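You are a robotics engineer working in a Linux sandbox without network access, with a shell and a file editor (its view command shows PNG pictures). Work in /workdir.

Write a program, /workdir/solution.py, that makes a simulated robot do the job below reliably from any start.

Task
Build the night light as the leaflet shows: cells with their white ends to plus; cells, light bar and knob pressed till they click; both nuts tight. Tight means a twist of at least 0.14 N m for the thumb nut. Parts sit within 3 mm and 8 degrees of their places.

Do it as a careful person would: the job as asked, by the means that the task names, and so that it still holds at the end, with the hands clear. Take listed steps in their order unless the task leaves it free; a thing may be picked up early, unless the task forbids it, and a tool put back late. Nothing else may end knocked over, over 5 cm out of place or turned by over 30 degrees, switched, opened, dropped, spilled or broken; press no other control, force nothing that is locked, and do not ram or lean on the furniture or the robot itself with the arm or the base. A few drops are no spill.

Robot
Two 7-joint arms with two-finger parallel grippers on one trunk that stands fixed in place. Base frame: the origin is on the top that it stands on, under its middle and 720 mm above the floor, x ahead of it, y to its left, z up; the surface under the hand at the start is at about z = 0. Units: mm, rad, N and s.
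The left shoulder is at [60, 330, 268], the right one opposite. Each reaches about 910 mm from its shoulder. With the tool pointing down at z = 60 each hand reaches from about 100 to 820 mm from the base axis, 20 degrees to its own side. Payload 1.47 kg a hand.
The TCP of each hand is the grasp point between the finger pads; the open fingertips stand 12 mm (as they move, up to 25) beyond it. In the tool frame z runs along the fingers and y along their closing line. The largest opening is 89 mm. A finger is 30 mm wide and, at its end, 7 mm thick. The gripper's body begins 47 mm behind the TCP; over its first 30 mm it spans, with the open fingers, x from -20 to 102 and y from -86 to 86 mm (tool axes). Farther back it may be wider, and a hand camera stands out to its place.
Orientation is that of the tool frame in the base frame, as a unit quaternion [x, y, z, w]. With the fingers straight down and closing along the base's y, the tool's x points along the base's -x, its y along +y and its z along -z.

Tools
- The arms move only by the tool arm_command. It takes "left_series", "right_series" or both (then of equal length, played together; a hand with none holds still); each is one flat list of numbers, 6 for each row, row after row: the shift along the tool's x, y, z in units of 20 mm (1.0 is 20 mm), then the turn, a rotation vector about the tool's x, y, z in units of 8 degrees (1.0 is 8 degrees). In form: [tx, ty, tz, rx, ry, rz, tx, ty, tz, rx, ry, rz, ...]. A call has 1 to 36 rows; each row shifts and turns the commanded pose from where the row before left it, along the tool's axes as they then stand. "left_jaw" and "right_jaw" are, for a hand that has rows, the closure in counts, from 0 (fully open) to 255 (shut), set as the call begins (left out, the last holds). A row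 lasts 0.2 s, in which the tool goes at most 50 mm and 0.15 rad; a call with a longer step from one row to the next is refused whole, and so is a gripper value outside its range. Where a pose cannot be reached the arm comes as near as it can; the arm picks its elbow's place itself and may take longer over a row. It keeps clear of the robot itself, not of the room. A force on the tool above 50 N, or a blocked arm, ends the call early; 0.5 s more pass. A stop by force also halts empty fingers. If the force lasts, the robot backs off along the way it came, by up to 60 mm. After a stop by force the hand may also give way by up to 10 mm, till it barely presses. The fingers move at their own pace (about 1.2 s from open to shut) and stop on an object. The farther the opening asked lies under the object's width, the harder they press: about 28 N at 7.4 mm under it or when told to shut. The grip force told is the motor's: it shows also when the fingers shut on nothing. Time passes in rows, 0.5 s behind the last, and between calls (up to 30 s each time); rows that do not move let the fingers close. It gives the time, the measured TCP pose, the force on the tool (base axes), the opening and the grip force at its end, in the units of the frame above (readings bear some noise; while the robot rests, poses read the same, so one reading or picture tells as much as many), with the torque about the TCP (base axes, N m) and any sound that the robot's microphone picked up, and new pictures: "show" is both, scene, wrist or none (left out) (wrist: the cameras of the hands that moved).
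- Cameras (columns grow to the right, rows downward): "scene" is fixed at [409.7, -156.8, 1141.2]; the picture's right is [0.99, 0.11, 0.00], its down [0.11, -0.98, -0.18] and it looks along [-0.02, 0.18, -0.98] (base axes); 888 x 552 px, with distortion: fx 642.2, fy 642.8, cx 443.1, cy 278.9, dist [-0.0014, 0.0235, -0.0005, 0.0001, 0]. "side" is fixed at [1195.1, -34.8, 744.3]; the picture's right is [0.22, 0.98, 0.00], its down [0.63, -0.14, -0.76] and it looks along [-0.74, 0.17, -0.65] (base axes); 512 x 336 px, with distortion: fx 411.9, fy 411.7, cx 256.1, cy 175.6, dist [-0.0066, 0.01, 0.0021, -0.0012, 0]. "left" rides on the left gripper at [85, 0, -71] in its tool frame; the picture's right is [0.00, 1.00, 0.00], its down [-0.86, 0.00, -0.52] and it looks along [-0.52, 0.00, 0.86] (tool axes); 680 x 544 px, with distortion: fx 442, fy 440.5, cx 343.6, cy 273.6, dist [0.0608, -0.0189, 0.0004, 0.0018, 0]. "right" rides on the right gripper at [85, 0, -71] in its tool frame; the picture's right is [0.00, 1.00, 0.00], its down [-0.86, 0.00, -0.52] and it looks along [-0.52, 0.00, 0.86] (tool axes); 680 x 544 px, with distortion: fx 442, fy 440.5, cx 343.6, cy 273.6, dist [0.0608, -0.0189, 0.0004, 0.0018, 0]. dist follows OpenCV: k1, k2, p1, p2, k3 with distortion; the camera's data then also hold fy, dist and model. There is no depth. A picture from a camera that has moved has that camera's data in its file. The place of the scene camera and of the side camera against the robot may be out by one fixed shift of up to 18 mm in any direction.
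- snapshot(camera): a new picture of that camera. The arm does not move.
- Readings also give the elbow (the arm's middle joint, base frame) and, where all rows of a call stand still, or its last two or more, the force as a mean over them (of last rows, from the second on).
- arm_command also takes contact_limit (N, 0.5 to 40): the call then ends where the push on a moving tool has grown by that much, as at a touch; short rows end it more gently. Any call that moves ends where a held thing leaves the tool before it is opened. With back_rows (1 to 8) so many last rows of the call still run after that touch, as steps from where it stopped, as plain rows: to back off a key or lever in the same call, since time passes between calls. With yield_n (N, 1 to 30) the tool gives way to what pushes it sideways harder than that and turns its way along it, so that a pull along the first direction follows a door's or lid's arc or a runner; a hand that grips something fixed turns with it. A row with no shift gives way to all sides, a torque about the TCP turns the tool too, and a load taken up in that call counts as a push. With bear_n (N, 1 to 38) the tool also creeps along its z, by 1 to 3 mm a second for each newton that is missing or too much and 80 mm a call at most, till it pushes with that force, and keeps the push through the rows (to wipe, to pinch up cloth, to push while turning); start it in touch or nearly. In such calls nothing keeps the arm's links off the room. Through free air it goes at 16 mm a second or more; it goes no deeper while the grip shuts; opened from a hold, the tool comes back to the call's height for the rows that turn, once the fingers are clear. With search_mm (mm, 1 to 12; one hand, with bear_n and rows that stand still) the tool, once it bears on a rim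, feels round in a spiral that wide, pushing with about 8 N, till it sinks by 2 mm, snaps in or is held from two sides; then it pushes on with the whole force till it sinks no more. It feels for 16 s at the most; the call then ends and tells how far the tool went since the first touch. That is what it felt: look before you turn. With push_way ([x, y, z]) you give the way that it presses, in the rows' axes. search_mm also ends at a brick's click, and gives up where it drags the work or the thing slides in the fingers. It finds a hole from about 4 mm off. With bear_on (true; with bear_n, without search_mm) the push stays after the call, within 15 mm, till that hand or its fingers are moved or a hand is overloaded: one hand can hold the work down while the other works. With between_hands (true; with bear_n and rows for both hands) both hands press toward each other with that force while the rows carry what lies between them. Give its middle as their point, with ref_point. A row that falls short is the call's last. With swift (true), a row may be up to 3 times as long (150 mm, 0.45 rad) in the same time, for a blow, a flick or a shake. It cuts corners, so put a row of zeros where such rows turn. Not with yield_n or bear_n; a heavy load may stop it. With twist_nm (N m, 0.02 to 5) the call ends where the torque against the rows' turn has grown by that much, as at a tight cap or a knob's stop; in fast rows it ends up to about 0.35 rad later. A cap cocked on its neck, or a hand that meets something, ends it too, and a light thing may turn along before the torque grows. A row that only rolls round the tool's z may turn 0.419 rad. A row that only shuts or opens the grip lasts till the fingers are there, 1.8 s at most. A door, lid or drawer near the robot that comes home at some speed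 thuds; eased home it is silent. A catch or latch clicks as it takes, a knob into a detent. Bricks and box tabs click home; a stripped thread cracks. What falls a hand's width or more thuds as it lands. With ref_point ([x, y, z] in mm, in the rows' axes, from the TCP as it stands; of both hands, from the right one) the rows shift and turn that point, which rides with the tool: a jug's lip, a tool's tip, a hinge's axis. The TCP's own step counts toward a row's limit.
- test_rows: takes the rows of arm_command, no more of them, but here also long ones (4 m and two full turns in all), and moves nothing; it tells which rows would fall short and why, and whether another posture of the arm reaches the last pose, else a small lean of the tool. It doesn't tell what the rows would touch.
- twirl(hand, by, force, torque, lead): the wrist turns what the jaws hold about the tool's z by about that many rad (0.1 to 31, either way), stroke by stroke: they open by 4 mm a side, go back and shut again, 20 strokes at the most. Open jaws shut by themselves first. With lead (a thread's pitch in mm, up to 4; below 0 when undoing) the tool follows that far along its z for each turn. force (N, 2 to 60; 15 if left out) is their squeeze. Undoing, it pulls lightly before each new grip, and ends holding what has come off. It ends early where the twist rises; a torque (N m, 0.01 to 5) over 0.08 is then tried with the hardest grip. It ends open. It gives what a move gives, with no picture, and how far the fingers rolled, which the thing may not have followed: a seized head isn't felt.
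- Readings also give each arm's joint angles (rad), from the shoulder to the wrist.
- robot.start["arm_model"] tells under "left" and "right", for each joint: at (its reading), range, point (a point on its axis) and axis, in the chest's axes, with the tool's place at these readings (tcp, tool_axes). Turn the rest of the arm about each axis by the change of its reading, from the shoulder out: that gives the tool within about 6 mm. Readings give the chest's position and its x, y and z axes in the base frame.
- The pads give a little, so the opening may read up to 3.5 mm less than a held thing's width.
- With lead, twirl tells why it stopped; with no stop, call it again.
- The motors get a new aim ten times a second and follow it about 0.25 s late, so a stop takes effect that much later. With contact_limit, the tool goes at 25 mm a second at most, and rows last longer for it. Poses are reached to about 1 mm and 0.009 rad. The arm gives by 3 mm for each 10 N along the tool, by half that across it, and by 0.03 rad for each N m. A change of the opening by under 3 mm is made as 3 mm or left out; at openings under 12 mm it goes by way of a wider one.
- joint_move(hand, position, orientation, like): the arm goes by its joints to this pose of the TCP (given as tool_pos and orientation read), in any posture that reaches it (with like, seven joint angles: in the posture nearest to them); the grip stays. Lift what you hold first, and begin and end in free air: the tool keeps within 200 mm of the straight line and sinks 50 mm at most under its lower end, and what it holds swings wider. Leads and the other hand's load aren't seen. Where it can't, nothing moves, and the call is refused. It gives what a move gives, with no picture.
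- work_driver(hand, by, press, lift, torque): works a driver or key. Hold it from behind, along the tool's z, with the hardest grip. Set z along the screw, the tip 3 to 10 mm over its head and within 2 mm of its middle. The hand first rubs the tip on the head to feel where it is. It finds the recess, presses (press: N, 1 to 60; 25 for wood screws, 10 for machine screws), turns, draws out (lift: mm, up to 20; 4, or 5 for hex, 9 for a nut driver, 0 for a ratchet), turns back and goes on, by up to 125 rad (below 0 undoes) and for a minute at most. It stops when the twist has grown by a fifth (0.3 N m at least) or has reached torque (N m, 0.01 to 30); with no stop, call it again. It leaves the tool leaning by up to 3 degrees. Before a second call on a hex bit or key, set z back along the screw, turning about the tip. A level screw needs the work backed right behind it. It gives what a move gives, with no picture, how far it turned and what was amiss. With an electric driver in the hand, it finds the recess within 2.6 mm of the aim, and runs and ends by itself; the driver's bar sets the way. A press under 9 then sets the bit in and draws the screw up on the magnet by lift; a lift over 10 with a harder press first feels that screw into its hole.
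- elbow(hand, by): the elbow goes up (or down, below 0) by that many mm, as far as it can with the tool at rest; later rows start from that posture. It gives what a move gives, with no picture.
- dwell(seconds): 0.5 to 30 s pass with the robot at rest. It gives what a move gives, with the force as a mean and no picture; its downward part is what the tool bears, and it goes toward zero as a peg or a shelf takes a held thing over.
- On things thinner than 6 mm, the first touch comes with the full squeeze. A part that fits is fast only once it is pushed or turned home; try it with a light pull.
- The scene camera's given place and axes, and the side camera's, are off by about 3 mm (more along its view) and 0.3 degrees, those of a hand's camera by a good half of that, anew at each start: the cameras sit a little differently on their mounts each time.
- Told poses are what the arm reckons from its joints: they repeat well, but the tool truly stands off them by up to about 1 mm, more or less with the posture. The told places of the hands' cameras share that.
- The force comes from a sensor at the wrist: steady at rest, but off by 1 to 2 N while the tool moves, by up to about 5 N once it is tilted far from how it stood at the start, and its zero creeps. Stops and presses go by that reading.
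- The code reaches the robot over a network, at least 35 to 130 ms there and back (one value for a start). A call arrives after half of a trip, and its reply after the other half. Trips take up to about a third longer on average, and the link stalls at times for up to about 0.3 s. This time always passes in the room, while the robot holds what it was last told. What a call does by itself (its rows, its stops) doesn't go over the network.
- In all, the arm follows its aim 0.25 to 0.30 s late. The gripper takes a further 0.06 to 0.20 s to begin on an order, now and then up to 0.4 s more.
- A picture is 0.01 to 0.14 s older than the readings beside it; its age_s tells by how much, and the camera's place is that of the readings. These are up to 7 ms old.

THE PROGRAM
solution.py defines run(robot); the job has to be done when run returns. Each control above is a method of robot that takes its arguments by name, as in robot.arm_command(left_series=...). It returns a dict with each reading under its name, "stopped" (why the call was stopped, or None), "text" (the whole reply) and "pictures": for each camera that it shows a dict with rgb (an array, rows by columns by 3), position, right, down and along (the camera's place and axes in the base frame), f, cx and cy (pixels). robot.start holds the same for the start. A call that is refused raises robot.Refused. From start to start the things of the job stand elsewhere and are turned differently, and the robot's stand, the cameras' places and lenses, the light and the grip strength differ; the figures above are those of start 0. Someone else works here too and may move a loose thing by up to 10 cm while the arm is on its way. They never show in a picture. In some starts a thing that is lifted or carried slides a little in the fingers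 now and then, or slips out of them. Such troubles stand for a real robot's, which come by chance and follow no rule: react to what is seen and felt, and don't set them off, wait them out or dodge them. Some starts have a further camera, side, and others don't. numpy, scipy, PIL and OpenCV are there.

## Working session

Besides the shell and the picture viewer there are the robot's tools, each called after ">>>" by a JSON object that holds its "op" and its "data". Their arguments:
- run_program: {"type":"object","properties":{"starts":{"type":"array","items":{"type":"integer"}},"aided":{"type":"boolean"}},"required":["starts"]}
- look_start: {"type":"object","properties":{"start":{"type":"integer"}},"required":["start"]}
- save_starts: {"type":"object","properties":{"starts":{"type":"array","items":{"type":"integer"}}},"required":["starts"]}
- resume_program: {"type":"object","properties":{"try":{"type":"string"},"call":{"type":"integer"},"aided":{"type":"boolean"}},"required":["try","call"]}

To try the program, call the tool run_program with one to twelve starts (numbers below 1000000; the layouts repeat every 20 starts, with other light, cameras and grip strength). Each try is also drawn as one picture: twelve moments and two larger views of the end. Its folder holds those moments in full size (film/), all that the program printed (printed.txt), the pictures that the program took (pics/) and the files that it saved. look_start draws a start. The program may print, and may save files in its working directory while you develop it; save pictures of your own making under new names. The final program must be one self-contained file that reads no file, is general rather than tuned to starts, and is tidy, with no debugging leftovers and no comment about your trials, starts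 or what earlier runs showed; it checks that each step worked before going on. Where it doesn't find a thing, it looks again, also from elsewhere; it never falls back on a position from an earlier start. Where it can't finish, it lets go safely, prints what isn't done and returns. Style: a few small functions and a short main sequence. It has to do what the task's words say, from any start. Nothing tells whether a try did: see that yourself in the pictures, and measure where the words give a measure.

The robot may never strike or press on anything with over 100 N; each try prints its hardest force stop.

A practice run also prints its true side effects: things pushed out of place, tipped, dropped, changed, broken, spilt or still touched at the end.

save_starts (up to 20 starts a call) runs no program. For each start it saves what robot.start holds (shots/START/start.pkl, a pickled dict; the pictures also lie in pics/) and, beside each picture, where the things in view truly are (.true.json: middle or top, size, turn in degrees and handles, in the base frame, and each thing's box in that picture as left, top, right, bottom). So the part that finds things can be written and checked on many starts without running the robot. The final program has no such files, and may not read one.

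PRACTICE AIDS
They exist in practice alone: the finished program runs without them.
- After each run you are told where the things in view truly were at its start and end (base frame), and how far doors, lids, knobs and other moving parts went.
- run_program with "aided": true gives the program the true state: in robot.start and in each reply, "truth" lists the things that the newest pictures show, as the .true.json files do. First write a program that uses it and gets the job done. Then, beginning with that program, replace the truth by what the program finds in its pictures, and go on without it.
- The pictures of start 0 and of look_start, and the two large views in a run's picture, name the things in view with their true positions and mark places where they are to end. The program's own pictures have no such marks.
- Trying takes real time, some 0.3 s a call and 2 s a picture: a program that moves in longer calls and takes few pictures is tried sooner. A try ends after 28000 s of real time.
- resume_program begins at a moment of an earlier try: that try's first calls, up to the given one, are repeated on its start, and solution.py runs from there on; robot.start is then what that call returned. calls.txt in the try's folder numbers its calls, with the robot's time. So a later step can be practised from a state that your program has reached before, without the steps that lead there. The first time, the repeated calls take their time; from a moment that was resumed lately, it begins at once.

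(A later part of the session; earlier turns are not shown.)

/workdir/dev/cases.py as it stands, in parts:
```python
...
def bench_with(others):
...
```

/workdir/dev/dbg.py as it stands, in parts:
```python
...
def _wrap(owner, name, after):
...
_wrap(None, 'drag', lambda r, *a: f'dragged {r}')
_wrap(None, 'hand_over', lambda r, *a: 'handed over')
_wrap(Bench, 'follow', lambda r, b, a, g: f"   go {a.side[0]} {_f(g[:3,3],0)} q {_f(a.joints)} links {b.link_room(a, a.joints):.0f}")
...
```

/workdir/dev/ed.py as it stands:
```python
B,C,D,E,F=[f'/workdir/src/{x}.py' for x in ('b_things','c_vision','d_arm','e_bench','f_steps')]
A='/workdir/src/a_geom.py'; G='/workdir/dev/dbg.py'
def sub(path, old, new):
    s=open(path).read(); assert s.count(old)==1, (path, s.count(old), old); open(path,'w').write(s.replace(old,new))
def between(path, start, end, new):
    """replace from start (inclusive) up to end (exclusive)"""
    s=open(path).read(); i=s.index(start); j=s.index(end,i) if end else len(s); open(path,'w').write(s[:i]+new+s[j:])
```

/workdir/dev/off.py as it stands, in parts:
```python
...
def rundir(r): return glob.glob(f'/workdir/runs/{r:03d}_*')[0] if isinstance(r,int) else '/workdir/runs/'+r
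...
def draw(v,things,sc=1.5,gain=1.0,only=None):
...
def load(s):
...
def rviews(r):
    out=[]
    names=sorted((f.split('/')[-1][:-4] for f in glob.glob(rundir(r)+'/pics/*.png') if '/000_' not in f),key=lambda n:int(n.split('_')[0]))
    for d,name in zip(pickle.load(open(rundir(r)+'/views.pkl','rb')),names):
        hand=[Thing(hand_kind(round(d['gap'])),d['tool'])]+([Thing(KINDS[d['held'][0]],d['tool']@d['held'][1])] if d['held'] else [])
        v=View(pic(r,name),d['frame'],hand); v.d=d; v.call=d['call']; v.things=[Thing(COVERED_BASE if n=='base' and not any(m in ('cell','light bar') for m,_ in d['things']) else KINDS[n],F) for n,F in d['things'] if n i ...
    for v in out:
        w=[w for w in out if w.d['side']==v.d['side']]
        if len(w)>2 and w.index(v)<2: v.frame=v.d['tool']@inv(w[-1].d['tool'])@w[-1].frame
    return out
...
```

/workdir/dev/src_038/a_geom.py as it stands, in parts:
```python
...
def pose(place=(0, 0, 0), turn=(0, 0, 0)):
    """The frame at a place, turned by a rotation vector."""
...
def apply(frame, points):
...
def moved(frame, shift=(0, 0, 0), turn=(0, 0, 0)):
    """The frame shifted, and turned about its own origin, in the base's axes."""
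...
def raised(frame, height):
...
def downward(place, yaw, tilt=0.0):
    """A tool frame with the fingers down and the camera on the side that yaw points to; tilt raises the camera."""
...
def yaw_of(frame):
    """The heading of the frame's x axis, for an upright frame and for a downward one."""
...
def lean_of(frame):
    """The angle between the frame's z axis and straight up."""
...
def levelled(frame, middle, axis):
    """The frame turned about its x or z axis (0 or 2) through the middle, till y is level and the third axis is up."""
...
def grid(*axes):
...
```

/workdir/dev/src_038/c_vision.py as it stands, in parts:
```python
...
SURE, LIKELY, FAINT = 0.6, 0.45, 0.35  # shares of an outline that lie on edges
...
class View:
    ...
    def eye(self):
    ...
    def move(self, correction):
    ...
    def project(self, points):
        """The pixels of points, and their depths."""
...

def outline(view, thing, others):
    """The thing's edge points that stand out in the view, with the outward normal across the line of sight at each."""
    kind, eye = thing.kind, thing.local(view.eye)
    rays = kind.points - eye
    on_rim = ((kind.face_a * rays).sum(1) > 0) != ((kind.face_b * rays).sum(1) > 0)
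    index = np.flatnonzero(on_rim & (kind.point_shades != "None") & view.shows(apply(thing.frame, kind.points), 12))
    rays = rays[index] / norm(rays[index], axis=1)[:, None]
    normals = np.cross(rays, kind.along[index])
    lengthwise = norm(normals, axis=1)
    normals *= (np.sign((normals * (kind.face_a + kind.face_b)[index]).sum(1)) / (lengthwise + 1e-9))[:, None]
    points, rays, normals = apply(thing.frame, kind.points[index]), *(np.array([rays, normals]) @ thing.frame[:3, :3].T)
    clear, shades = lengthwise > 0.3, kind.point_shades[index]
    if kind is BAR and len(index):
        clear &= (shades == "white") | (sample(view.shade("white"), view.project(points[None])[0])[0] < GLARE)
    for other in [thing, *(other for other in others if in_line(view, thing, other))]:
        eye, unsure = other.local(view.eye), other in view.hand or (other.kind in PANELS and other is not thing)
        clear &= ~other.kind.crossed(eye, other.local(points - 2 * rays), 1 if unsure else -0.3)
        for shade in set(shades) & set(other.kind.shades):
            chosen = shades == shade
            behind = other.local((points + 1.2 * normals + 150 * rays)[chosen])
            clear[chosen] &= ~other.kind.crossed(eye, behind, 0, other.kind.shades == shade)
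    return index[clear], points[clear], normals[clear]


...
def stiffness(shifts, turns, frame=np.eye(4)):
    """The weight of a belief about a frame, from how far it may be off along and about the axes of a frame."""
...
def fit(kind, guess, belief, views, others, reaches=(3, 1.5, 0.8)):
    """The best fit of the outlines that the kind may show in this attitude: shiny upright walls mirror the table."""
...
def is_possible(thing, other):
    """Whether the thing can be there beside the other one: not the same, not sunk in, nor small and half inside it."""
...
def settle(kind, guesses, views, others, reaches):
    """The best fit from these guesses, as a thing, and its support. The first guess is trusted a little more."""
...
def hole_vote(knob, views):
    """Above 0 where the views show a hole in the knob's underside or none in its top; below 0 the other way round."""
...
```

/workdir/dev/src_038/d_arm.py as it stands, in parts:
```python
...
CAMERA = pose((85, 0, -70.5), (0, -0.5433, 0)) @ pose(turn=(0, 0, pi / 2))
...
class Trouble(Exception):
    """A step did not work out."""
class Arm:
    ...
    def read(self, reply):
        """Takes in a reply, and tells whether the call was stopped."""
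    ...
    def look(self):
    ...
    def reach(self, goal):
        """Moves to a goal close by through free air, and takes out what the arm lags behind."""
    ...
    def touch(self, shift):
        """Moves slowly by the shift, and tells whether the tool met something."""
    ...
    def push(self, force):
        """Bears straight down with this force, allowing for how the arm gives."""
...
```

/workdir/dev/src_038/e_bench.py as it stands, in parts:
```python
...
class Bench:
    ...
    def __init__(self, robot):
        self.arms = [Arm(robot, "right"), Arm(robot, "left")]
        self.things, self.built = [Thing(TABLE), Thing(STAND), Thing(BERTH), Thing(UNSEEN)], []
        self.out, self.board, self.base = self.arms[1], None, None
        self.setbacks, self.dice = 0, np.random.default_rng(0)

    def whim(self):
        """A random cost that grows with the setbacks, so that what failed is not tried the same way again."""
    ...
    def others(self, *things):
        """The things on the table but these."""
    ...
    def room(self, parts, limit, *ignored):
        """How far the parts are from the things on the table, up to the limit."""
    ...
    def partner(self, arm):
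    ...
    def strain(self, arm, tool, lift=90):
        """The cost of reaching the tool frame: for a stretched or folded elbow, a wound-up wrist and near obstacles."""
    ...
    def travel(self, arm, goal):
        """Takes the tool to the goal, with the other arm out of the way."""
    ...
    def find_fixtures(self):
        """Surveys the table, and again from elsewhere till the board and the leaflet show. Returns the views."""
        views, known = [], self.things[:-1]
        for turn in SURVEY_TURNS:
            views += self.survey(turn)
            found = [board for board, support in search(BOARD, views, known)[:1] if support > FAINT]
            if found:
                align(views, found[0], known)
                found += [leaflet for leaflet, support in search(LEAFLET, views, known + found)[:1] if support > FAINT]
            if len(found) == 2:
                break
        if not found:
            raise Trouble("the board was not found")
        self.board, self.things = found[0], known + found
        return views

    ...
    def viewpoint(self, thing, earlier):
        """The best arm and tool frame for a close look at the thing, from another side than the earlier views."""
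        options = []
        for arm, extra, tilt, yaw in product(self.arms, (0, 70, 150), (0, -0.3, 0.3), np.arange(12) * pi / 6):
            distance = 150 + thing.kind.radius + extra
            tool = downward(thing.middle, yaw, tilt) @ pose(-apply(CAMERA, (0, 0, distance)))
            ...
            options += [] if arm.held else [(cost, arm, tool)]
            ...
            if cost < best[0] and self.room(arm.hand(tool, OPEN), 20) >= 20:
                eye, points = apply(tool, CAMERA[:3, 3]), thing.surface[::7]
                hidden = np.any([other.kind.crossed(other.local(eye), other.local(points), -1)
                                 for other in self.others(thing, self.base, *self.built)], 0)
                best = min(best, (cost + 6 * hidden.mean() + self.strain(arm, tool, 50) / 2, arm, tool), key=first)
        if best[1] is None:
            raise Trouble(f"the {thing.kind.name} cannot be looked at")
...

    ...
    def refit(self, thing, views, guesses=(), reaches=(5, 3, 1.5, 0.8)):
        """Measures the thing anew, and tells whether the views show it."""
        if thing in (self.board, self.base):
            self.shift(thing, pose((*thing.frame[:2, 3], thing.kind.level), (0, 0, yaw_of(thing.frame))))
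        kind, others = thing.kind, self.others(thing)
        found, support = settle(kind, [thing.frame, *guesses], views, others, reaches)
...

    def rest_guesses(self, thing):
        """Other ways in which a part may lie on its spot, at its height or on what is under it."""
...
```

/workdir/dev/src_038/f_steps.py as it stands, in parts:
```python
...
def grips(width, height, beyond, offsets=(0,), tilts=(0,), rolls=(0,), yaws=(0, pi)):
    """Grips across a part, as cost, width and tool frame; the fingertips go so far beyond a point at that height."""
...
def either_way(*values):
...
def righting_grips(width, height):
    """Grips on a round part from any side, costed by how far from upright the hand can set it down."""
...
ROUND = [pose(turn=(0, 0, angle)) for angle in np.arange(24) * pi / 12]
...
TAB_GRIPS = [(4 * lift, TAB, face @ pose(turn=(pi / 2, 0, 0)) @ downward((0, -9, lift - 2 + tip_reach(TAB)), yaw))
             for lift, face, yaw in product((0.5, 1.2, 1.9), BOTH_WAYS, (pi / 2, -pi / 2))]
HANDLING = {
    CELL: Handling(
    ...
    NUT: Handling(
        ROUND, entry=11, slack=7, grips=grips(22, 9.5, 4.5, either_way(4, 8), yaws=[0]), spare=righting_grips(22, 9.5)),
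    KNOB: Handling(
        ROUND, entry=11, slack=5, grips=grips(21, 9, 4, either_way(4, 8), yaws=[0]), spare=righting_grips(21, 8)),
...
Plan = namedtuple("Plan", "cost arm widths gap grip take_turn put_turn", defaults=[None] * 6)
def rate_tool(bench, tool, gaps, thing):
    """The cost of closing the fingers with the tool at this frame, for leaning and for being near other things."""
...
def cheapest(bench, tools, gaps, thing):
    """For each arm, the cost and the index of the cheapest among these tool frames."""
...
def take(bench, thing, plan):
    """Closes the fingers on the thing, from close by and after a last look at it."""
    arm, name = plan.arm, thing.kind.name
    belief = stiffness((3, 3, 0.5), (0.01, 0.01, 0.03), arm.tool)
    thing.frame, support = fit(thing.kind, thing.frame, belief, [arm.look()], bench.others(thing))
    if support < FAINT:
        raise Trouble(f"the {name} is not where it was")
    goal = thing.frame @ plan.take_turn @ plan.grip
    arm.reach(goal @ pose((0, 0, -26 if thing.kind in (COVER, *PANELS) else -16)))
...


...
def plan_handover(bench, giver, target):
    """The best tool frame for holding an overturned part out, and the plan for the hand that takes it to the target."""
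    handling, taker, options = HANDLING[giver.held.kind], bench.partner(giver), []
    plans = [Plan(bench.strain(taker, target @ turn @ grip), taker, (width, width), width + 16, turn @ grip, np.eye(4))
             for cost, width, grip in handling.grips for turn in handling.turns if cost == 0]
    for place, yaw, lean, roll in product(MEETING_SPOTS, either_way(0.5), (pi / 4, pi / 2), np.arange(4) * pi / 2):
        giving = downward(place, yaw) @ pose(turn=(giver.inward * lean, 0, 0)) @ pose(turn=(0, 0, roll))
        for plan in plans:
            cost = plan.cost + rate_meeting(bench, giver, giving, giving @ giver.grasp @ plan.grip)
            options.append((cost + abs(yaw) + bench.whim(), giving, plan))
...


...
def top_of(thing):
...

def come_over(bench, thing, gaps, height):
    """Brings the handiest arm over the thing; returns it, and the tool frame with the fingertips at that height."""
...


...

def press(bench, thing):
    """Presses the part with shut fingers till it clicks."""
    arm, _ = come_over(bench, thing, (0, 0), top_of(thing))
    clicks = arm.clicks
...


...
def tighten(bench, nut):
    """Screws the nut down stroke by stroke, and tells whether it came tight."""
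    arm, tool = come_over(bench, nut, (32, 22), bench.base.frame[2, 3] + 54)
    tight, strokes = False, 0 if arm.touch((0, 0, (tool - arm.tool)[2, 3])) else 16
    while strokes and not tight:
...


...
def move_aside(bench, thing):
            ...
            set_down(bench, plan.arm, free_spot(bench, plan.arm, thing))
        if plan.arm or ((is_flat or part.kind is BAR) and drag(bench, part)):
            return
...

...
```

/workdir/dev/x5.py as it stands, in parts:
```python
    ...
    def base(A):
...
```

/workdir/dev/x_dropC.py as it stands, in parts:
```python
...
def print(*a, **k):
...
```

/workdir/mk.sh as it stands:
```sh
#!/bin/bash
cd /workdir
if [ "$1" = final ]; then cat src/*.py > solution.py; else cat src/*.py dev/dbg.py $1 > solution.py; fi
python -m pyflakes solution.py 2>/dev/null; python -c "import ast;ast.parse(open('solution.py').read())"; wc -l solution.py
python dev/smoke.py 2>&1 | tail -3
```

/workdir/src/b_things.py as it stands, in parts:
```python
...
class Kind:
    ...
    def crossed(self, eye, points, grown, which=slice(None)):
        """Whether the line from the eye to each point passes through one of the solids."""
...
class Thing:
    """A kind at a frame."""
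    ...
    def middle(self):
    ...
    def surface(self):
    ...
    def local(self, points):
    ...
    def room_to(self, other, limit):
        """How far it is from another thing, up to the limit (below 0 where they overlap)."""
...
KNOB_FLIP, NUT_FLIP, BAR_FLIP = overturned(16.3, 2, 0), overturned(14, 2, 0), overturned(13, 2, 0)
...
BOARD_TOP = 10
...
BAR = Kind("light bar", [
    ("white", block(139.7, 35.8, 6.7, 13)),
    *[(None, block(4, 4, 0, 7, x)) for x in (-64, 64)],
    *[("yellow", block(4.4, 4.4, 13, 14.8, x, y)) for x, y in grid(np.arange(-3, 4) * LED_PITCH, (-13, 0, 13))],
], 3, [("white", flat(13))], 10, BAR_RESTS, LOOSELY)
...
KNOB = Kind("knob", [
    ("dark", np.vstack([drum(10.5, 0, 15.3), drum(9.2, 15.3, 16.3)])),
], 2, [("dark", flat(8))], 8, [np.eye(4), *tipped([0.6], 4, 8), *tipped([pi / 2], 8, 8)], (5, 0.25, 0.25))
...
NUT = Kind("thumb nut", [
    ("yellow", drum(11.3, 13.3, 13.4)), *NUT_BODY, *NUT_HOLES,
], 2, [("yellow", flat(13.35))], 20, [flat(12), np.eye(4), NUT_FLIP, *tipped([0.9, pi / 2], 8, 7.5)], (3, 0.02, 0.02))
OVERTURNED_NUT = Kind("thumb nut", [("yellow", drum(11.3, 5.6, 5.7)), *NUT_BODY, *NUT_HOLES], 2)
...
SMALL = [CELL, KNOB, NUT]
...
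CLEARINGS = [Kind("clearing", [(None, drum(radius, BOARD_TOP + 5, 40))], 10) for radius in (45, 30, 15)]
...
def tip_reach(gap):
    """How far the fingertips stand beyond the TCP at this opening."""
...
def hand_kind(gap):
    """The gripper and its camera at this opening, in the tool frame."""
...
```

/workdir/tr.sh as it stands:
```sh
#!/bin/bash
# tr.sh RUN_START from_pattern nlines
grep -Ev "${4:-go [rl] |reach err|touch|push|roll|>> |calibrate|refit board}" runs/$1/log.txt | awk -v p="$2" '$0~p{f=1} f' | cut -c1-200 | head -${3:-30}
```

View /workdir/v/a.png

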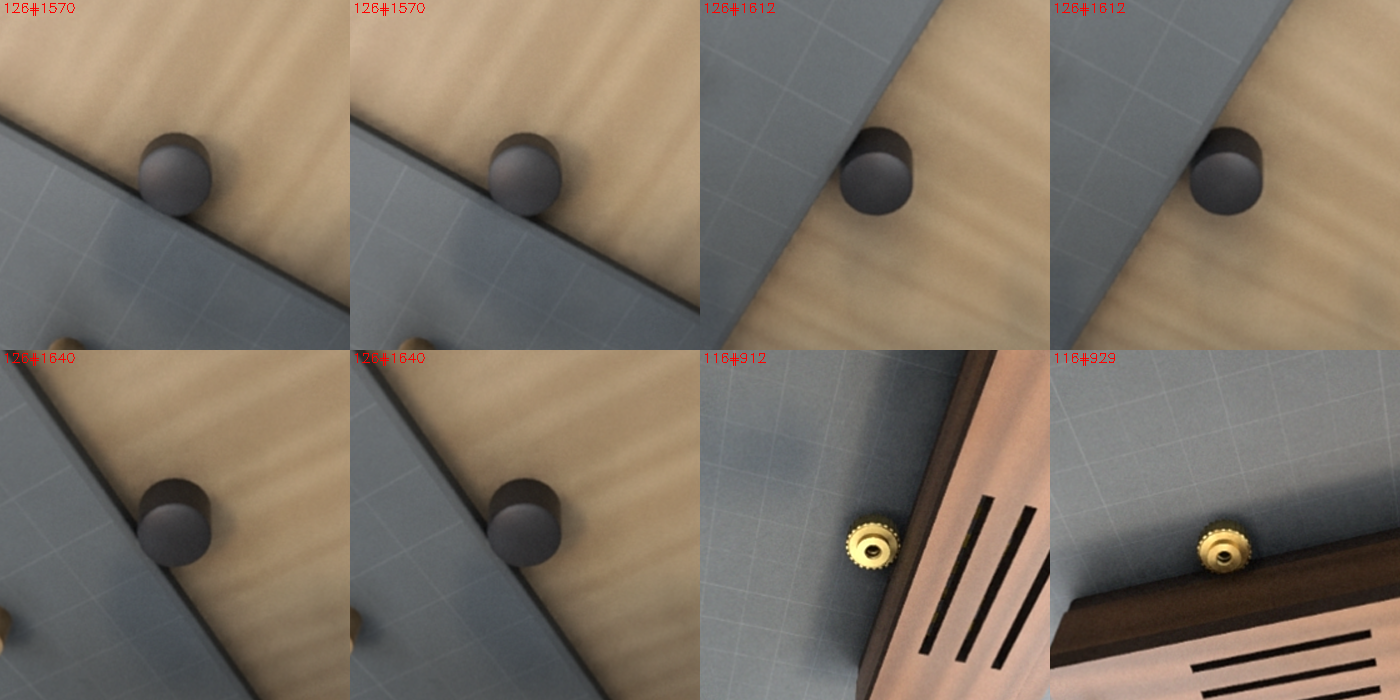

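```bash
cd /workdir/dev; cat > t1.py <<'EOF'
from cases import *
import off
V=rviews('038_start126'); c=[v.call for v in V]; i=c.index(1572); vs=V[i-1:i+1]
T=V[i].things; kn=[t for t in T if t.kind is KNOB][0]; b=bench_with(T); print(kn.middle, lean_of(kn.frame), b.board.local(kn.middle), b.board.frame[:3,3])
print([ (t['name'],t['centre']) for t in V[i].d['truth']][:3])
oth=[t for t in T if t is not kn]
for z in (0,-2):
    G=pose((440,-211,z)); F,s=fit(KNOB,G,stiffness((20,20,5),(.25,.25,.3)),vs,oth,(5,3,1.5,.8)); t=Thing(KNOB,F)
    print(z,s,t.middle,lean_of(F),[(o.kind.name,is_possible(t,o)) for o in oth if not is_possible(t,o)],hole_vote(t,vs), t.room_to(b.board,0))
f,s=settle(KNOB,[kn.frame,*b.rest_guesses(kn)],vs,oth,(5,3,1.5,.8)); print(s,f.middle,lean_of(f.frame),hole_vote(f,vs))
V=rviews('038_start116'); v=[v for v in V if v.call==912][0]; T=v.things
for n in [t for t in T if t.kind is NUT]:
    oth=[t for t in T if t is not n]; F,s=fit(NUT,n.frame,stiffness((3,3,.5),(.01,.01,.03),v.d['tool']),[v],oth); print(n.middle,lean_of(n.frame),s,len(outline(v,n,oth)[0]), v.d['tool'][:3,3])
EOF
python t1.py; cd ..; ./tr.sh 038_start116 "^#909 " 24 "roll|calibrate|refit (board|base)|push|>>|seat" | cut -c1-150
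```

```text
[ 439.98044591 -211.33935415    6.11403431] 0.03291943571361576 [-263.72582944   49.08310988    6.19121658] [ 4.90624493e+02  5.20911785e+01 -7.71580547e-02]
[('slotted cover', [500.0, 95.0, 39.0]), ('forest panel', [580.0, 305.0, 38.0]), ('mountain panel', [495.0, 305.0, 52.0])]
0 0.6830018274589351 [ 439.86285771 -210.80506523    6.25562382] 0.034787515193018904 [('board', False)] 0.1156107 -4.961764221303285
-2 0.6770695075315036 [ 439.78898889 -210.84669724    6.13022087] 0.0475176262007383 [('board', False)] 0.11500448 -4.98763504593439
0.314885671426776 [ 441.30476081 -212.52652346   16.88042959] 0.41781553645825437 -0.046263013
[420.92411591  52.39504816  16.83868263] 3.1401241046807646 0.0 0 [412.3  60.7  84.5]
[291.21811862 -50.00753839  27.7135207 ] 0.0014879579907710815 0.0 0 [412.3  60.7  84.5]
#909 1676s   refit thumb nut n4 0.74 [420.9 52.4 16.8] yaw 120.3 lean 179.9 | d [-0.1 0.4 -0.2] yaw 137 tilt 180
#909 1676s plan thumb nut direct inf 
#909 1676s plan thumb nut detour inf  (8 cpu)
#909 1676s plan thumb nut detour 0.9 left gap 36 grip [1.1 11.9 -15.2] z [-0.00 0.00 1.00] tool z [0.00 -0.00 -1.00] (7 cpu)
#909 1676s plan thumb nut detour inf  (8 cpu)
#909 1676s plan thumb nut detour 0.8 left gap 36 grip [9.8 -6.9 -15.2] z [-0.00 0.00 1.00] tool z [0.00 -0.00 -1.00] (7 cpu)
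#911 1710s    go l [412 61 84] q [0.6 0.1 0.1 2.3 -0.0 0.7 -0.1] links 45
#912 1711s !!! TROUBLE the thumb nut is not where it was 
#914 1713s    go l [515 -3 190] q [0.6 0.3 0.0 1.7 -0.0 1.1 0.1] links 45
#917 1718s    go l [449 -21 190] q [0.7 0.2 0.0 1.9 -0.0 1.0 -1.4] links 45
#919 1721s    go l [421 17 146] q [0.7 0.1 0.0 2.1 0.0 0.9 -0.9] links 45
#921 1725s    go l [417 52 150] q [0.7 -0.1 0.0 2.4 -0.4 0.6 1.0] links 45
#922 1725s   refit thumb nut n2 0.78 [421.6 52.5 16.8] yaw 84.5 lean 179.9 | d [0.6 0.5 -0.2] yaw 137 tilt 180
#923 1731s    go l [391 35 146] q [0.7 0.0 -0.0 2.3 0.0 0.8 -1.9] links 45
#925 1738s    go l [404 83 146] q [0.6 -0.0 0.0 2.3 0.0 0.8 2.7] links 45
#926 1738s   refit thumb nut n4 0.75 [421.3 52.3 16.4] yaw 83.7 lean 179.9 | d [0.3 0.3 -0.6] yaw 137 tilt 180
#926 1738s plan thumb nut direct inf 
#926 1738s plan thumb nut detour inf  (8 cpu)
#926 1738s plan thumb nut detour 0.9 left gap 36 grip [-11.6 3.1 -15.3] z [-0.00 -0.00 1.00] tool z [0.00 0.00 -1.00] (8 cpu)
#926 1738s plan thumb nut detour inf  (8 cpu)
#926 1738s plan thumb nut detour 0.9 left gap 36 grip [3.2 -11.6 -15.2] z [-0.00 -0.00 1.00] tool z [0.00 -0.00 -1.00] (7 cpu)
#928 1774s    go l [413 61 84] q [0.6 0.1 0.0 2.3 0.0 0.7 -0.1] links 45
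#929 1775s !!! TROUBLE the thumb nut is not where it was 
#931 1778s    go l [522 21 190] q [0.6 0.3 -0.0 1.7 0.0 1.1 0.6] links 45
```

```bash
cd /workdir/dev; grep -E "(refit|search) board" ../runs/038_start126/log.txt | cut -c1-130 | awk 'NR<14'; cat > t1.py <<'EOF'
from cases import *
V=rviews('038_start116'); v=[v for v in V if v.call==912][0]; T=v.things
n=[t for t in T if t.kind is NUT][0]; oth=[t for t in T if t is not n]; t=Thing(OVERTURNED_NUT,n.frame)
print(v.eye,v.project(n.middle),len(outline(v,t,[])[0]))
for o in oth+v.hand: print(o.kind.name,len(outline(v,t,[o])[0]),end='; ')
print(fit(NUT,n.frame,stiffness((3,3,.5),(.01,.01,.03),v.d['tool']),[v],oth)[1])
cv2.imwrite('/workdir/v/a.png',draw(v,[t]+oth,1.2))
EOF
python t1.py
```

```text
#15 28s search board 0.59 [490.8 100.5 13.3] yaw 89.9 lean 0.0 | d [0.8 0.5 -0.7] yaw 90 tilt 0
#19 64s   refit board n2 0.62 [489.8 99.3 12.7] yaw 89.8 lean 0.0 | d [-0.2 -0.7 -1.3] yaw 90 tilt 0
#24 72s   refit board n2 0.40 [489.7 100.6 13.2] yaw 89.8 lean 0.0 | d [-0.3 0.6 -0.8] yaw 90 tilt 0
#53 124s   refit board n2 0.83 [491.1 101.6 13.4] yaw 89.9 lean 0.0 | d [1.1 1.6 -0.6] yaw 90 tilt 0
#70 149s   refit board n2 0.60 [489.3 100.6 13.2] yaw 89.7 lean 0.0 | d [-0.7 0.6 -0.8] yaw 90 tilt 0
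#75 156s   refit board n2 0.50 [490.5 102.0 13.3] yaw 89.9 lean 0.0 | d [0.5 2.0 -0.7] yaw 90 tilt 0
#101 195s   refit board n2 0.85 [491.4 102.1 13.4] yaw 89.9 lean 0.0 | d [1.4 2.1 -0.6] yaw 90 tilt 0
#126 232s   refit board n2 0.62 [489.5 100.3 13.3] yaw 89.7 lean 0.0 | d [-0.5 0.3 -0.7] yaw 90 tilt 0
#142 261s   refit board n2 0.62 [489.4 100.6 13.3] yaw 89.7 lean 0.0 | d [-0.6 0.6 -0.7] yaw 90 tilt 0
#147 270s   refit board n2 0.56 [490.5 100.8 13.8] yaw 89.8 lean 0.0 | d [0.5 0.8 -0.2] yaw 90 tilt 0
#169 310s   refit board n2 0.69 [490.9 101.3 13.2] yaw 89.8 lean 0.0 | d [0.9 1.3 -0.8] yaw 90 tilt 0
#187 341s   refit board n2 0.55 [489.2 100.4 13.1] yaw 89.8 lean 0.0 | d [-0.8 0.4 -0.9] yaw 90 tilt 0
#191 346s   refit board n2 0.53 [489.5 102.1 13.1] yaw 90.1 lean 0.0 | d [-0.5 2.1 -0.9] yaw 90 tilt 0
[473.84393746  -1.19723214 156.89636691] (array([341.25107352, 251.1434918 ]), array(158.81602978)) 60
table 60; robot 60; berth 60; board 60; leaflet 60; base 0; forest panel 60; mountain panel 60; sun panel 60; thumb nut 60; knob 60; hand 60; 0.0
```

View /workdir/v/a.png

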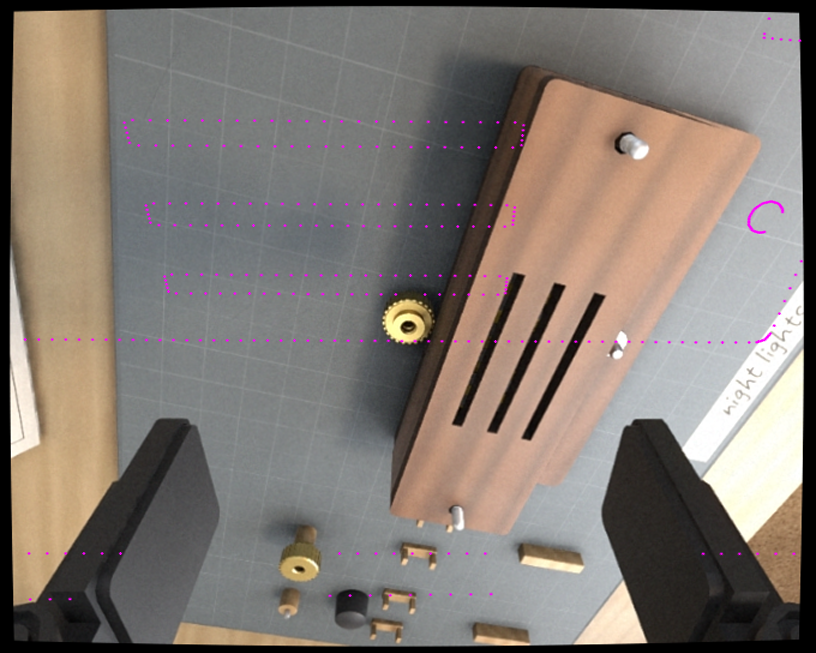

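```bash
cd /workdir; ls runs/038_start116/pics/*.png | grep -v 000_ | wc -l; python - <<'EOF'
import pickle
V=pickle.load(open('runs/038_start116/views.pkl','rb')); print(len(V)); print([(v['call'],v['gap']) for v in V if 895<v['call']<935])
EOF
ls runs/038_start116/pics/*.png | sed 's/.*\///' | sort -n | tail -45 | tr '\n' ' '; grep -E "refit base" runs/038_start116/log.txt | awk -F'[# ]' '$2>880 && $2<930' | cut -c1-130;  grep -E "(refit|search) board" runs/038_start126/log.txt | awk '{print $1,$6,$8}' | tr '\n' ';' | cut -c1-2500
```

```text
217
216
[(897, 88.8), (899, 88.8), (901, 88.8), (903, 88.8), (905, 88.8), (907, 88.8), (909, 88.8), (912, 36.0), (916, 88.8), (918, 88.8), (920, 88.8), (922, 88.8), (924, 88.8), (926, 88.8), (929, 35.3), (933, 88.3)]
991_left.png 995_left.png 997_left.png 999_left.png 1002_left.png 1006_left.png 1008_left.png 1011_left.png 1015_left.png 1017_left.png 1019_left.png 1021_left.png 1023_left.png 1025_left.png 1029_left.png 1033_left.png 1035_left.png 1038_left.png 1041_left.png 1043_left.png 1045_left.png 1048_left.png 1053_left.png 1055_left.png 1058_left.png 1070_left.png 1073_left.png 1076_left.png 1078_left.png 1080_left.png 1082_left.png 1085_left.png 1099_left.png 1101_left.png 1103_left.png 1105_left.png 1107_left.png 1109_left.png 1112_left.png 1122_left.png 1124_left.png 1131_left.png 1133_left.png 1148_left.png 1150_left.png #893 1646s   refit base n2 0.70 [473.1 21.3 38.9] yaw 44.7 lean 0.0 | d [-0.9 0.3 -0.1] yaw 45 tilt 0
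#897 1652s   refit base n2 0.74 [473.1 21.0 38.6] yaw 44.7 lean 0.0 | d [-0.9 -0.0 -0.4] yaw 45 tilt 0
#901 1662s   refit base n2 0.73 [473.7 21.1 38.6] yaw 44.8 lean 0.0 | d [-0.3 0.1 -0.4] yaw 45 tilt 0
#905 1667s   refit base n2 0.74 [473.2 21.2 39.0] yaw 44.7 lean 0.0 | d [-0.8 0.2 -0.0] yaw 45 tilt 0
#918 1719s   refit base n2 0.74 [473.5 21.1 38.7] yaw 44.8 lean 0.0 | d [-0.5 0.1 -0.3] yaw 45 tilt 0
#922 1725s   refit base n2 0.78 [473.5 21.1 39.0] yaw 44.8 lean 0.0 | d [-0.5 0.1 -0.0] yaw 45 tilt 0
#15 [490.8 13.3];#19 0.62 99.3;#24 0.40 100.6;#53 0.83 101.6;#70 0.60 100.6;#75 0.50 102.0;#101 0.85 102.1;#126 0.62 100.3;#142 0.62 100.6;#147 0.56 100.8;#169 0.69 101.3;#187 0.55 100.4;#191 0.53 102.1;#213 0.82 101.4;#236 0.43 102.4;#252 0.40 102.4;#256 0.60 101.3;#273 0.53 99.9;#277 0.57 100.3;#291 0.56 99.3;#295 0.63 100.6;#310 0.61 101.0;#314 0.53 101.0;#334 0.58 99.6;#338 0.59 102.0;#354 0.63 99.4;#358 0.65 100.0;#381 0.67 100.3;#405 0.58 100.5;#422 0.55 100.7;#426 0.49 100.1;#430 0.63 101.4;#434 0.57 101.0;#438 0.66 100.5;#465 0.57 100.6;#483 0.66 99.1;#487 0.68 99.4;#503 0.74 99.2;#507 0.61 100.8;#526 0.39 100.4;#552 0.65 99.0;#557 0.37 99.8;#573 0.65 100.0;#577 0.49 99.7;#609 0.57 101.7;#636 0.65 101.6;#664 0.57 101.6;#696 0.49 101.7;#724 0.56 101.9;#752 0.54 101.8;#782 0.57 101.5;#813 0.41 101.7;#842 0.55 101.8;#872 0.58 103.9;#901 0.59 101.9;#930 0.58 101.8;#958 0.56 101.1;#986 0.47 101.7;#1018 0.48 101.8;#1047 0.53 101.8;#1081 0.54 100.6;#1098 0.69 100.7;#1102 0.70 98.7;#1130 0.89 97.5;#1152 0.69 93.7;#1178 0.74 93.4;#1205 0.78 90.1;#1233 0.73 86.9;#1259 0.75 83.4;#1288 0.89 80.7;#1315 0.80 77.4;#1343 0.90 75.7;#1372 0.70 73.1;#1400 0.88 69.2;#1429 0.64 66.5;#1455 0.77 62.6;#1481 0.70 59.0;#1485 0.76 56.2;#1512 0.71 54.1;#1540 0.72 52.1;#1572 0.07 52.5;#1578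 0.41 53.0;#1590 0.07 52.8;#1596 0.17 52.1;#1614 0.16 52.9;#1620 0.25 58.1;#1642 0.16 55.1;#1663 0.13 52.5;#1677 0.39 50.7;#1686 0.30 54.9;#1690 0.19 51.0;#1707 0.10 52.8;#1730 0.18 52.7;#1752 0.14 52.9;#1762 0.31 53.6;#1788 0.12 52.3;#1816 0.12 52.3;#1838 0.12 54.3;#1843 0.32 52.5;#1848 0.14 54.7;#1853 0.37 54.2;#1857 0.21 53.7;#1864 0.14 52.4;#1883 0.04 51.7;#1889 0.31 52.6;#1915 0.19 54.6;#1921 0.28 51.9;#1941 0.14 52.4;#1951 0.44 51.3;#1980 0.13 52.7;#2004 0.12 53.0;#2026 0.22 52.4;#2031 0.44 51.6;#2036 0.08 51.9;#2040 0.31 53.9;#2046 0.06 52.6;#2053 0.30 53.4;#2059 0.53 52.8;#2078 0.22 52.5;#2106 0.09 52.0;#2112 0.33 56.9;#2132 0.16 53.0;
```

```bash
cd /workdir/dev; ls ../runs/038_start116/pics/*.png | sed 's/.*\///' | sort -n | awk -F_ '$1>880&&$1<1000' | tr '\n' ' '; python - <<'EOF'
s=open('off.py').read()
s=s.replace("""    for d,name in zip(pickle.load(open(rundir(r)+'/views.pkl','rb')),names):
""","""    for d in pickle.load(open(rundir(r)+'/views.pkl','rb')):
        while names and norm(np.array(json.load(open(f'{rundir(r)}/pics/{names[0]}.json'))['position'])-d['frame'][:3,3])>8: names.pop(0)
        if not names: break
        name=names.pop(0)
""")
open('off.py','w').write(s)
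EOF
python t1.py
```

```text
885_left.png 887_left.png 890_left.png 911_left.png 913_left.png 916_left.png 931_left.png 934_left.png 936_left.png 938_left.png 941_left.png 952_left.png 954_left.png 956_left.png 958_left.png 960_left.png 962_left.png 964_left.png 966_left.png 968_left.png 970_left.png 974_left.png 978_left.png 980_left.png 982_left.png 984_left.png 986_left.png 988_left.png 991_left.png 995_left.png 997_left.png 999_left.png [473.84393746  -1.19723214 156.89636691] (array([341.25107352, 251.1434918 ]), array(158.81602978)) 60
table 60; robot 60; berth 60; board 60; leaflet 60; base 0; forest panel 60; mountain panel 60; sun panel 60; thumb nut 60; knob 60; hand 60; 0.0
```

View /workdir/v/a.png

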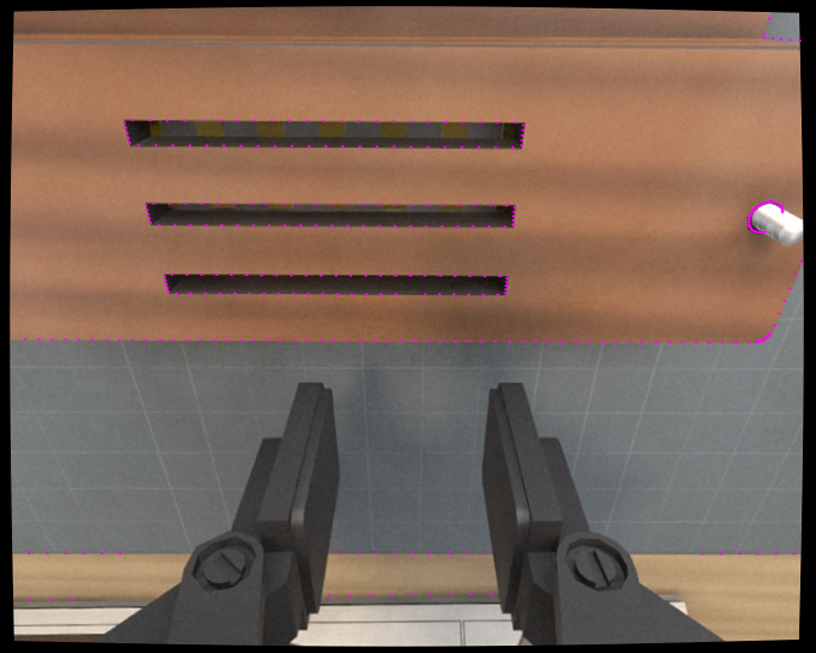

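```bash
cd /workdir; cp -r src dev/src_038b; PYTHONPATH=dev python - <<'EOF'
from ed import *
# board drift
sub(E,"self.out, self.board, self.base = self.arms[1], None, None","self.out, self.board, self.board_frame, self.base = self.arms[1], None, None, None")
sub(E,"self.board, self.things = found[0], known + found","self.board, self.board_frame, self.things = found[0], found[0].frame, known + found")
sub(E,"""        if thing in (self.board, self.base):
            self.shift(thing, pose((*thing.frame[:2, 3], thing.kind.level), (0, 0, yaw_of(thing.frame))))
""","""        if thing is self.board:
            thing.frame = self.board_frame
        if thing is self.base:
            self.shift(thing, pose((*thing.frame[:2, 3], BOARD_TOP), (0, 0, yaw_of(thing.frame))))
""")
# hidden
sub(E,"""                eye, points = apply(tool, CAMERA[:3, 3]), thing.surface[::7]
                hidden = np.any([other.kind.crossed(other.local(eye), other.local(points), -1)
                                 for other in self.others(thing, self.base, *self.built)], 0)
                best = min(best, (cost + 6 * hidden.mean() + self.strain(arm, tool, 50) / 2, arm, tool), key=first)
""","""                hidden = hidden_share(thing, apply(tool, CAMERA[:3, 3]), self.others(thing, self.base, *self.built))
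                best = min(best, (cost + 6 * hidden + self.strain(arm, tool, 50) / 2, arm, tool), key=first)
""")
sub(C,"def outline(view, thing, others):",'''def hidden_share(thing, eye, others):
    points = thing.surface[::7]
    return np.any([other.kind.crossed(other.local(eye), other.local(points), -1) for other in others], 0).mean()


def outline(view, thing, others):''')
sub(F,"""    arm, name = plan.arm, thing.kind.name
    belief = stiffness((3, 3, 0.5), (0.01, 0.01, 0.03), arm.tool)
    thing.frame, support = fit(thing.kind, thing.frame, belief, [arm.look()], bench.others(thing))
    if support < FAINT:
        raise Trouble(f"the {name} is not where it was")
""","""    arm, name, others = plan.arm, thing.kind.name, bench.others(thing)
    view, belief = arm.look(), stiffness((3, 3, 0.5), (0.01, 0.01, 0.03), arm.tool)
    frame, support = fit(thing.kind, thing.frame, belief, [view], others)
    if support > FAINT:
        thing.frame = frame
    elif hidden_share(thing, view.eye, others) < 0.5:
        raise Trouble(f"the {name} is not where it was")
""")
# nut hand-over
sub(F,"HANDLING = {",'''BOSS_GRIPS = [(cost - beyond / 2 + 1, width, inv(NUT_FLIP) @ grip)
              for beyond in (1.7, 1) for cost, width, grip in grips(14, 12, beyond, either_way(4, 8), yaws=[0])]
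HANDLING = {''')
sub(F,"""        ROUND, entry=11, slack=7, grips=grips(22, 9.5, 4.5, either_way(4, 8), yaws=[0]), spare=righting_grips(22, 9.5)),
""","""        ROUND, entry=11, slack=7, grips=grips(22, 9.5, 4.5, either_way(4, 8), yaws=[0]), spare=righting_grips(22, 9.5),
        passing=BOSS_GRIPS),
""")
between(F,"    handling, taker, options = HANDLING[giver.held.kind]","    for place, yaw, lean, roll in",'''    part, taker, plans, options = giver.held, bench.partner(giver), [], []
    handling, shy = HANDLING[part.kind], pose((0, 0, -3 * (part.kind is NUT)))
    for (_, width, grip), turn in product((grip for grip in handling.grips if grip[0] == 0), handling.turns):
        tool = raised(target, handling.slack) @ turn @ grip
        cost = bench.strain(taker, tool) + min(rate_tool(bench, tool, (width + 8, width), part), 20)
        plans.append(Plan(cost, taker, (width, width), width + 16, turn @ grip @ shy, np.eye(4)))
''')
sub(F,"        for plan in plans:\n            cost = plan.cost + rate_meeting","        for plan in sorted(plans, key=first)[:6]:\n            cost = plan.cost + rate_meeting")
# come_over / shove / drag
between(F,"def come_over(bench","def press(bench",'''def fingers_at(place, gap, frame):
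    """Tool frames square to the given frame that have the fingertips, so far apart, at the place."""
    heading = np.arctan2(frame[1, 0], frame[0, 0])
    return [raised(downward(place, heading + n * pi / 2), tip_reach(gap)) for n in range(4)]


def come_over(bench, thing, gaps, tools):
    """Brings the handiest arm just above the thing, over the best of these tool frames; returns the arm and that."""
    best = cheapest(bench, tools, gaps, thing)
    arm = min(best, key=lambda arm: best[arm][0] + 0.7 * (arm is not bench.out))
    if best[arm][0] == np.inf:
        raise Trouble(f"the {thing.kind.name} is out of reach")
    tool = tools[best[arm][1]]
    above = raised(tool, top_of(thing) + 5 + tip_reach(gaps[1]) - tool[2, 3])
    arm.grip(gaps[0])
    bench.travel(arm, raised(above, 30))
    arm.reach(above)
    return arm, tool


def can_be_gripped(bench, part, frame):
    """Whether the fingers would have room round a small part at this frame, at a bar's end or at a panel's tab."""
    if part.kind in SMALL:
        return bench.room([Thing(CLEARINGS[1], pose((*apply(frame, part.kind.middle)[:2], 4)))], 7, part) >= 7
    options = grips(35.8, 9.9, 6, (55, -55)) if part.kind is BAR else TAB_GRIPS[:4]
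    return any(bench.room([Thing(hand_kind(width + 19), frame @ grip)], 1.5, part) >= 1.5 for _, width, grip in options)


def slides_free(bench, part, tool, shift):
    """Whether the part, with the shut fingers at this tool frame, can slide by the shift and then be gripped."""
    level = levelled(part.frame, BAR.middle, 0) if part.kind is BAR else part.frame
    if not can_be_gripped(bench, part, moved(level, shift + (0, 0, 3))):
        return False
    way = [Thing(kind, moved(frame, shift * share + (0, 0, 3)))
           for share in np.linspace(1, 0.1, 10) for kind, frame in ((part.kind, part.frame), (hand_kind(0), tool))]
    return bench.room(way, 1, part) >= min(1, bench.room([Thing(part.kind, raised(part.frame, 3))], 2, part) - 1)


def drag(bench, part):
    """Slides the part under the fingertips to where it can be gripped. Tells whether there is such a place."""
    place = (*part.middle[:2], top_of(part) if part.kind in SMALL else part.middle[2] + 2)
    arm, tool = come_over(bench, part, (0, 0), fingers_at(place, 0, bench.base.frame))
    shifts = [shift for shift in grid(*[np.arange(-120, 121, 10)] * 2, [0]) if norm(shift) > 15]
    shifts.sort(key=lambda shift: norm(shift) + 20 * bench.whim())
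    shift = next((shift for shift in shifts if slides_free(bench, part, tool, shift)), None)
    if shift is not None and arm.touch((0, 0, (tool - arm.tool)[2, 3] - 5)):
        for _ in range(6):
            arm.push(8)
            arm.move(moved(arm.aim, shift / 6), 4)
        arm.push(0)
        part.frame = moved(part.frame, shift)
    arm.move(raised(arm.aim, 45))
    return shift is not None


def shove(bench, bar):
    """Pushes the light bar by one end to where it can be gripped. Tells whether there is such a place."""
    for distance, end in sorted(product(range(30, 131, 10), (70, -70)), key=lambda way: way[0] + 20 * bench.whim()):
        heading = pose(turn=(0, 0, np.arctan2(*(-end * bar.frame[1::-1, 0]))))[:3, 0]
        tools = fingers_at(apply(bar.frame, (end, 0, 9.85)) - 20 * heading - (0, 0, 2), 0, bar.frame)
        tools = [tool for tool in tools if slides_free(bench, bar, tool, distance * heading)]
        if tools and min(cheapest(bench, tools, (0, 0), bar).values())[0] < np.inf:
            arm, tool = come_over(bench, bar, (0, 0), tools)
            start, stuck = arm.tool, arm.touch((0, 0, (tool - arm.tool)[2, 3]))
            stuck = stuck or arm.move(moved(arm.aim, (distance + 15) * heading), 5, contact_limit=6)
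            bar.frame = moved(bar.frame, heading * max(0, (arm.tool - start)[:3, 3] @ heading - 10))
            arm.move(moved(arm.aim, (0, 0, 45) - 4 * heading))
            bench.setbacks += stuck
            return True
    return False


''')
sub(F,"arm, _ = come_over(bench, thing, (0, 0), top_of(thing))","arm, _ = come_over(bench, thing, (0, 0), fingers_at((*thing.middle[:2], top_of(thing)), 0, bench.base.frame))")
sub(F,"    arm, tool = come_over(bench, nut, (32, 22), bench.base.frame[2, 3] + 54)\n","    place = (*nut.middle[:2], bench.base.frame[2, 3] + 54)\n    arm, tool = come_over(bench, nut, (32, 22), fingers_at(place, 22, bench.base.frame))\n")
sub(F,"if plan.arm or ((is_flat or part.kind is BAR) and drag(bench, part)):","if plan.arm or (is_flat and drag(bench, part)) or (part.kind is BAR and shove(bench, part)):")
sub(G,"_wrap(None, 'hand_over'","_wrap(None, 'shove', lambda r, *a: f'dragged shove {r}')\n_wrap(None, 'hand_over'")
EOF
cat dev/synth.py; ./mk.sh; awk 'length>120{print FILENAME": "FNR}' src/*.py
```

```text
"""kinematic dry run of the real steps on random layouts"""
import os
os.environ['OMP_NUM_THREADS']=os.environ['OPENBLAS_NUM_THREADS']='1'
import fake, off
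from fake import *
G=off.__dict__
BOARDS=[(417,7,45),(453,42,45),(490,0,90),(490,100,90)]
def layout(seed):
    d=np.random.default_rng(seed); x,y,a=BOARDS[d.choice(4,p=(.35,.1,.2,.35))]; Bf=pose((x,y,0),(0,0,np.radians(a)))
    board=Thing(BOARD,Bf); fix=[Thing(STAND)]
    while True:
        lf=Thing(LEAFLET,Bf@pose((d.uniform(-115,135),d.uniform(286,324),0),(0,0,d.uniform(-.1,.1))))
        if lf.room_to(fix[0],8)>=8: break
    th=[board,lf,Thing(BASE,Bf@pose((0,-30,10)))]+[Thing(k,Bf@p) for k,p in zip(PANELS,STANDS)]+[Thing(NUT,Bf@pose((u,50,22))) for u in (-245,-180)]
    for k,home,keep in ((COVER,(0,105),.4),(BAR,(-205,-100),.05),(CELL,(-245,-20),0),(CELL,(-163,-20),0),(KNOB,(-120,50),0)):
        for _ in range(500):
            if k is COVER and d.random()<keep: p,yaw=home,0
            elif d.random()<(.2 if k is COVER else .3): p,yaw=(d.uniform(-390,170),d.uniform(-200,195)),d.uniform(0,2*pi)
            else: p,yaw=home+d.normal(0,1,2)*((30,20) if k is COVER else (80,80)),d.uniform(0,2*pi)
            if p[1]<-205: continue
            F=Bf@pose((*p,0),(0,0,yaw)); t=Thing(k,raised(F,floor_under(apply(F,k.middle),[board])-(6.7 if False else 0)))
            if k is KNOB and d.random()<.2: t.frame=t.frame@pose((0,0,10.5),(pi/2,0,0))@pose((0,0,-8))
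            if k is BAR and t.room_to(board,0)<-1: t.frame=raised(t.frame,5)
            if t.middle[0]>70 and t.room_to(board,0)>-1.5 and all(t.room_to(o,8)>=8 for o in th[1:]+fix): th.append(t); break
        else: raise SystemExit('no room')
    return th
LOG=[]
def settle_down(b,t):
    F=t.frame; m=t.middle; z=floor_under(m,[b.board]); lean=lean_of(F)
    if t.kind in SMALL: F=levelled(F,t.kind.middle,0 if t.kind is CELL else 2); lean=lean_of(F)
    if lean<.6 or t.kind is CELL: N_=pose((0,0,z),(0,0,np.arctan2(F[1,0],F[0,0])))
    elif t.kind in (KNOB,NUT) and lean<2.4: N_=pose((0,0,z+10.5),(0,0,np.arctan2(F[1,0],F[0,0])))@pose(turn=(pi/2,0,0))@pose((0,0,-8))
    else: return
    t.frame=moved(N_,(m-apply(N_,t.kind.middle))*(1,1,0))
def k_take(b,t,p):
    a=p.arm; goal=t.frame@p.take_turn@p.grip; a.move(goal); a.gap=p.widths[1]; a.held,a.taken_at,a.grasp=t,goal,inv(goal)@t.frame@p.take_turn
    LOG.append(f"{t.kind.name[:3]}:{a.side[0]}{p.cost:.0f}")
_sd=set_down
def k_set_down(b,a,tool):
    t=a.held; b.travel(a,raised(tool,35)); a.move(tool); release(a); settle_down(b,t); LOG.append('>')
def k_sink(a,seated,slack): a.move(seated); return True
def k_locate(b,t): b.look_at(t,b.look_at(t,[]))
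def k_press(b,t): a,_=come_over(b,t,(0,0),top_of(t)); a.move(raised(a.tool,45)); return True
def k_tighten(b,t): a,_=come_over(b,t,(32,22),64); a.move(raised(a.tool,45)); return True
def k_move(a,g,*x,**k):
    q=a.solve(g,a.joints)
    if q is not None: a.joints=q
    a.tool=a.aim=g
_sh=drag
def k_shove(b,t):
    r=_sh(b,t); LOG.append(f'SHOVE{int(r)}'); return r
Arm.push=lambda *a:None
G.update(drag=k_shove,take=k_take,set_down=k_set_down,sink=k_sink,refit_held=lambda *a:1,tap_rim=lambda *a:None,print=lambda *a:LOG.append('!!'+str(a[0])+'!!'))
G['FASTEN'].update({CELL:k_press,BAR:k_press,KNOB:k_press,NUT:k_tighten})
Bench.locate=k_locate; Bench.refit=lambda *a,**k:True; Arm.reach=k_move; Arm.touch=lambda a,s:k_move(a,moved(a.aim,s)) or True
def bench_of(seed):
    b=Bench(Rb(1+seed%19))
    for a in b.arms: a.move(raised(a.tool,380-a.tool[2,3]))
    b.survey(); b.things.pop(); b.things+=layout(seed); b.base=b.loose(BASE)[0]; b.board=b.loose(BOARD)[0]; return b
def describe(b):
    return f"B{b.board.frame[:2,3].round()} "+' '.join(f"{t.kind.name[:3]}({b.board.local(t.middle)[0]:.0f},{b.board.local(t.middle)[1]:.0f},{np.degrees(yaw_of(inv(b.board.frame)@t.frame)):.0f})" for t in b.things if t.kind in (LEAFLET,COVER,BAR,CELL,KNOB))
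def dry(seed,n=7):
    LOG.clear(); t0=time.time(); b=bench_of(seed); head=describe(b); ok='ok'
    try:
        b.locate(b.base)
        for kind,place in STEPS[:n]: install(b,kind,pose(place))
    except Trouble as e: ok=f'FAIL {e}'
    return f"{seed} {ok} | {' '.join(LOG)} | {time.time()-t0:.0f}s"+(f" | {head}" if '!!' in ''.join(LOG) or ok!='ok' else '')
if __name__=='__main__':
    for seed in (range(*map(int,sys.argv[1].split(':'))) if ':' in sys.argv[1] else map(int,sys.argv[1:])): print(dry(seed,10 if seed%4==0 else 7),flush=True)
1766 solution.py
smoke ok
```

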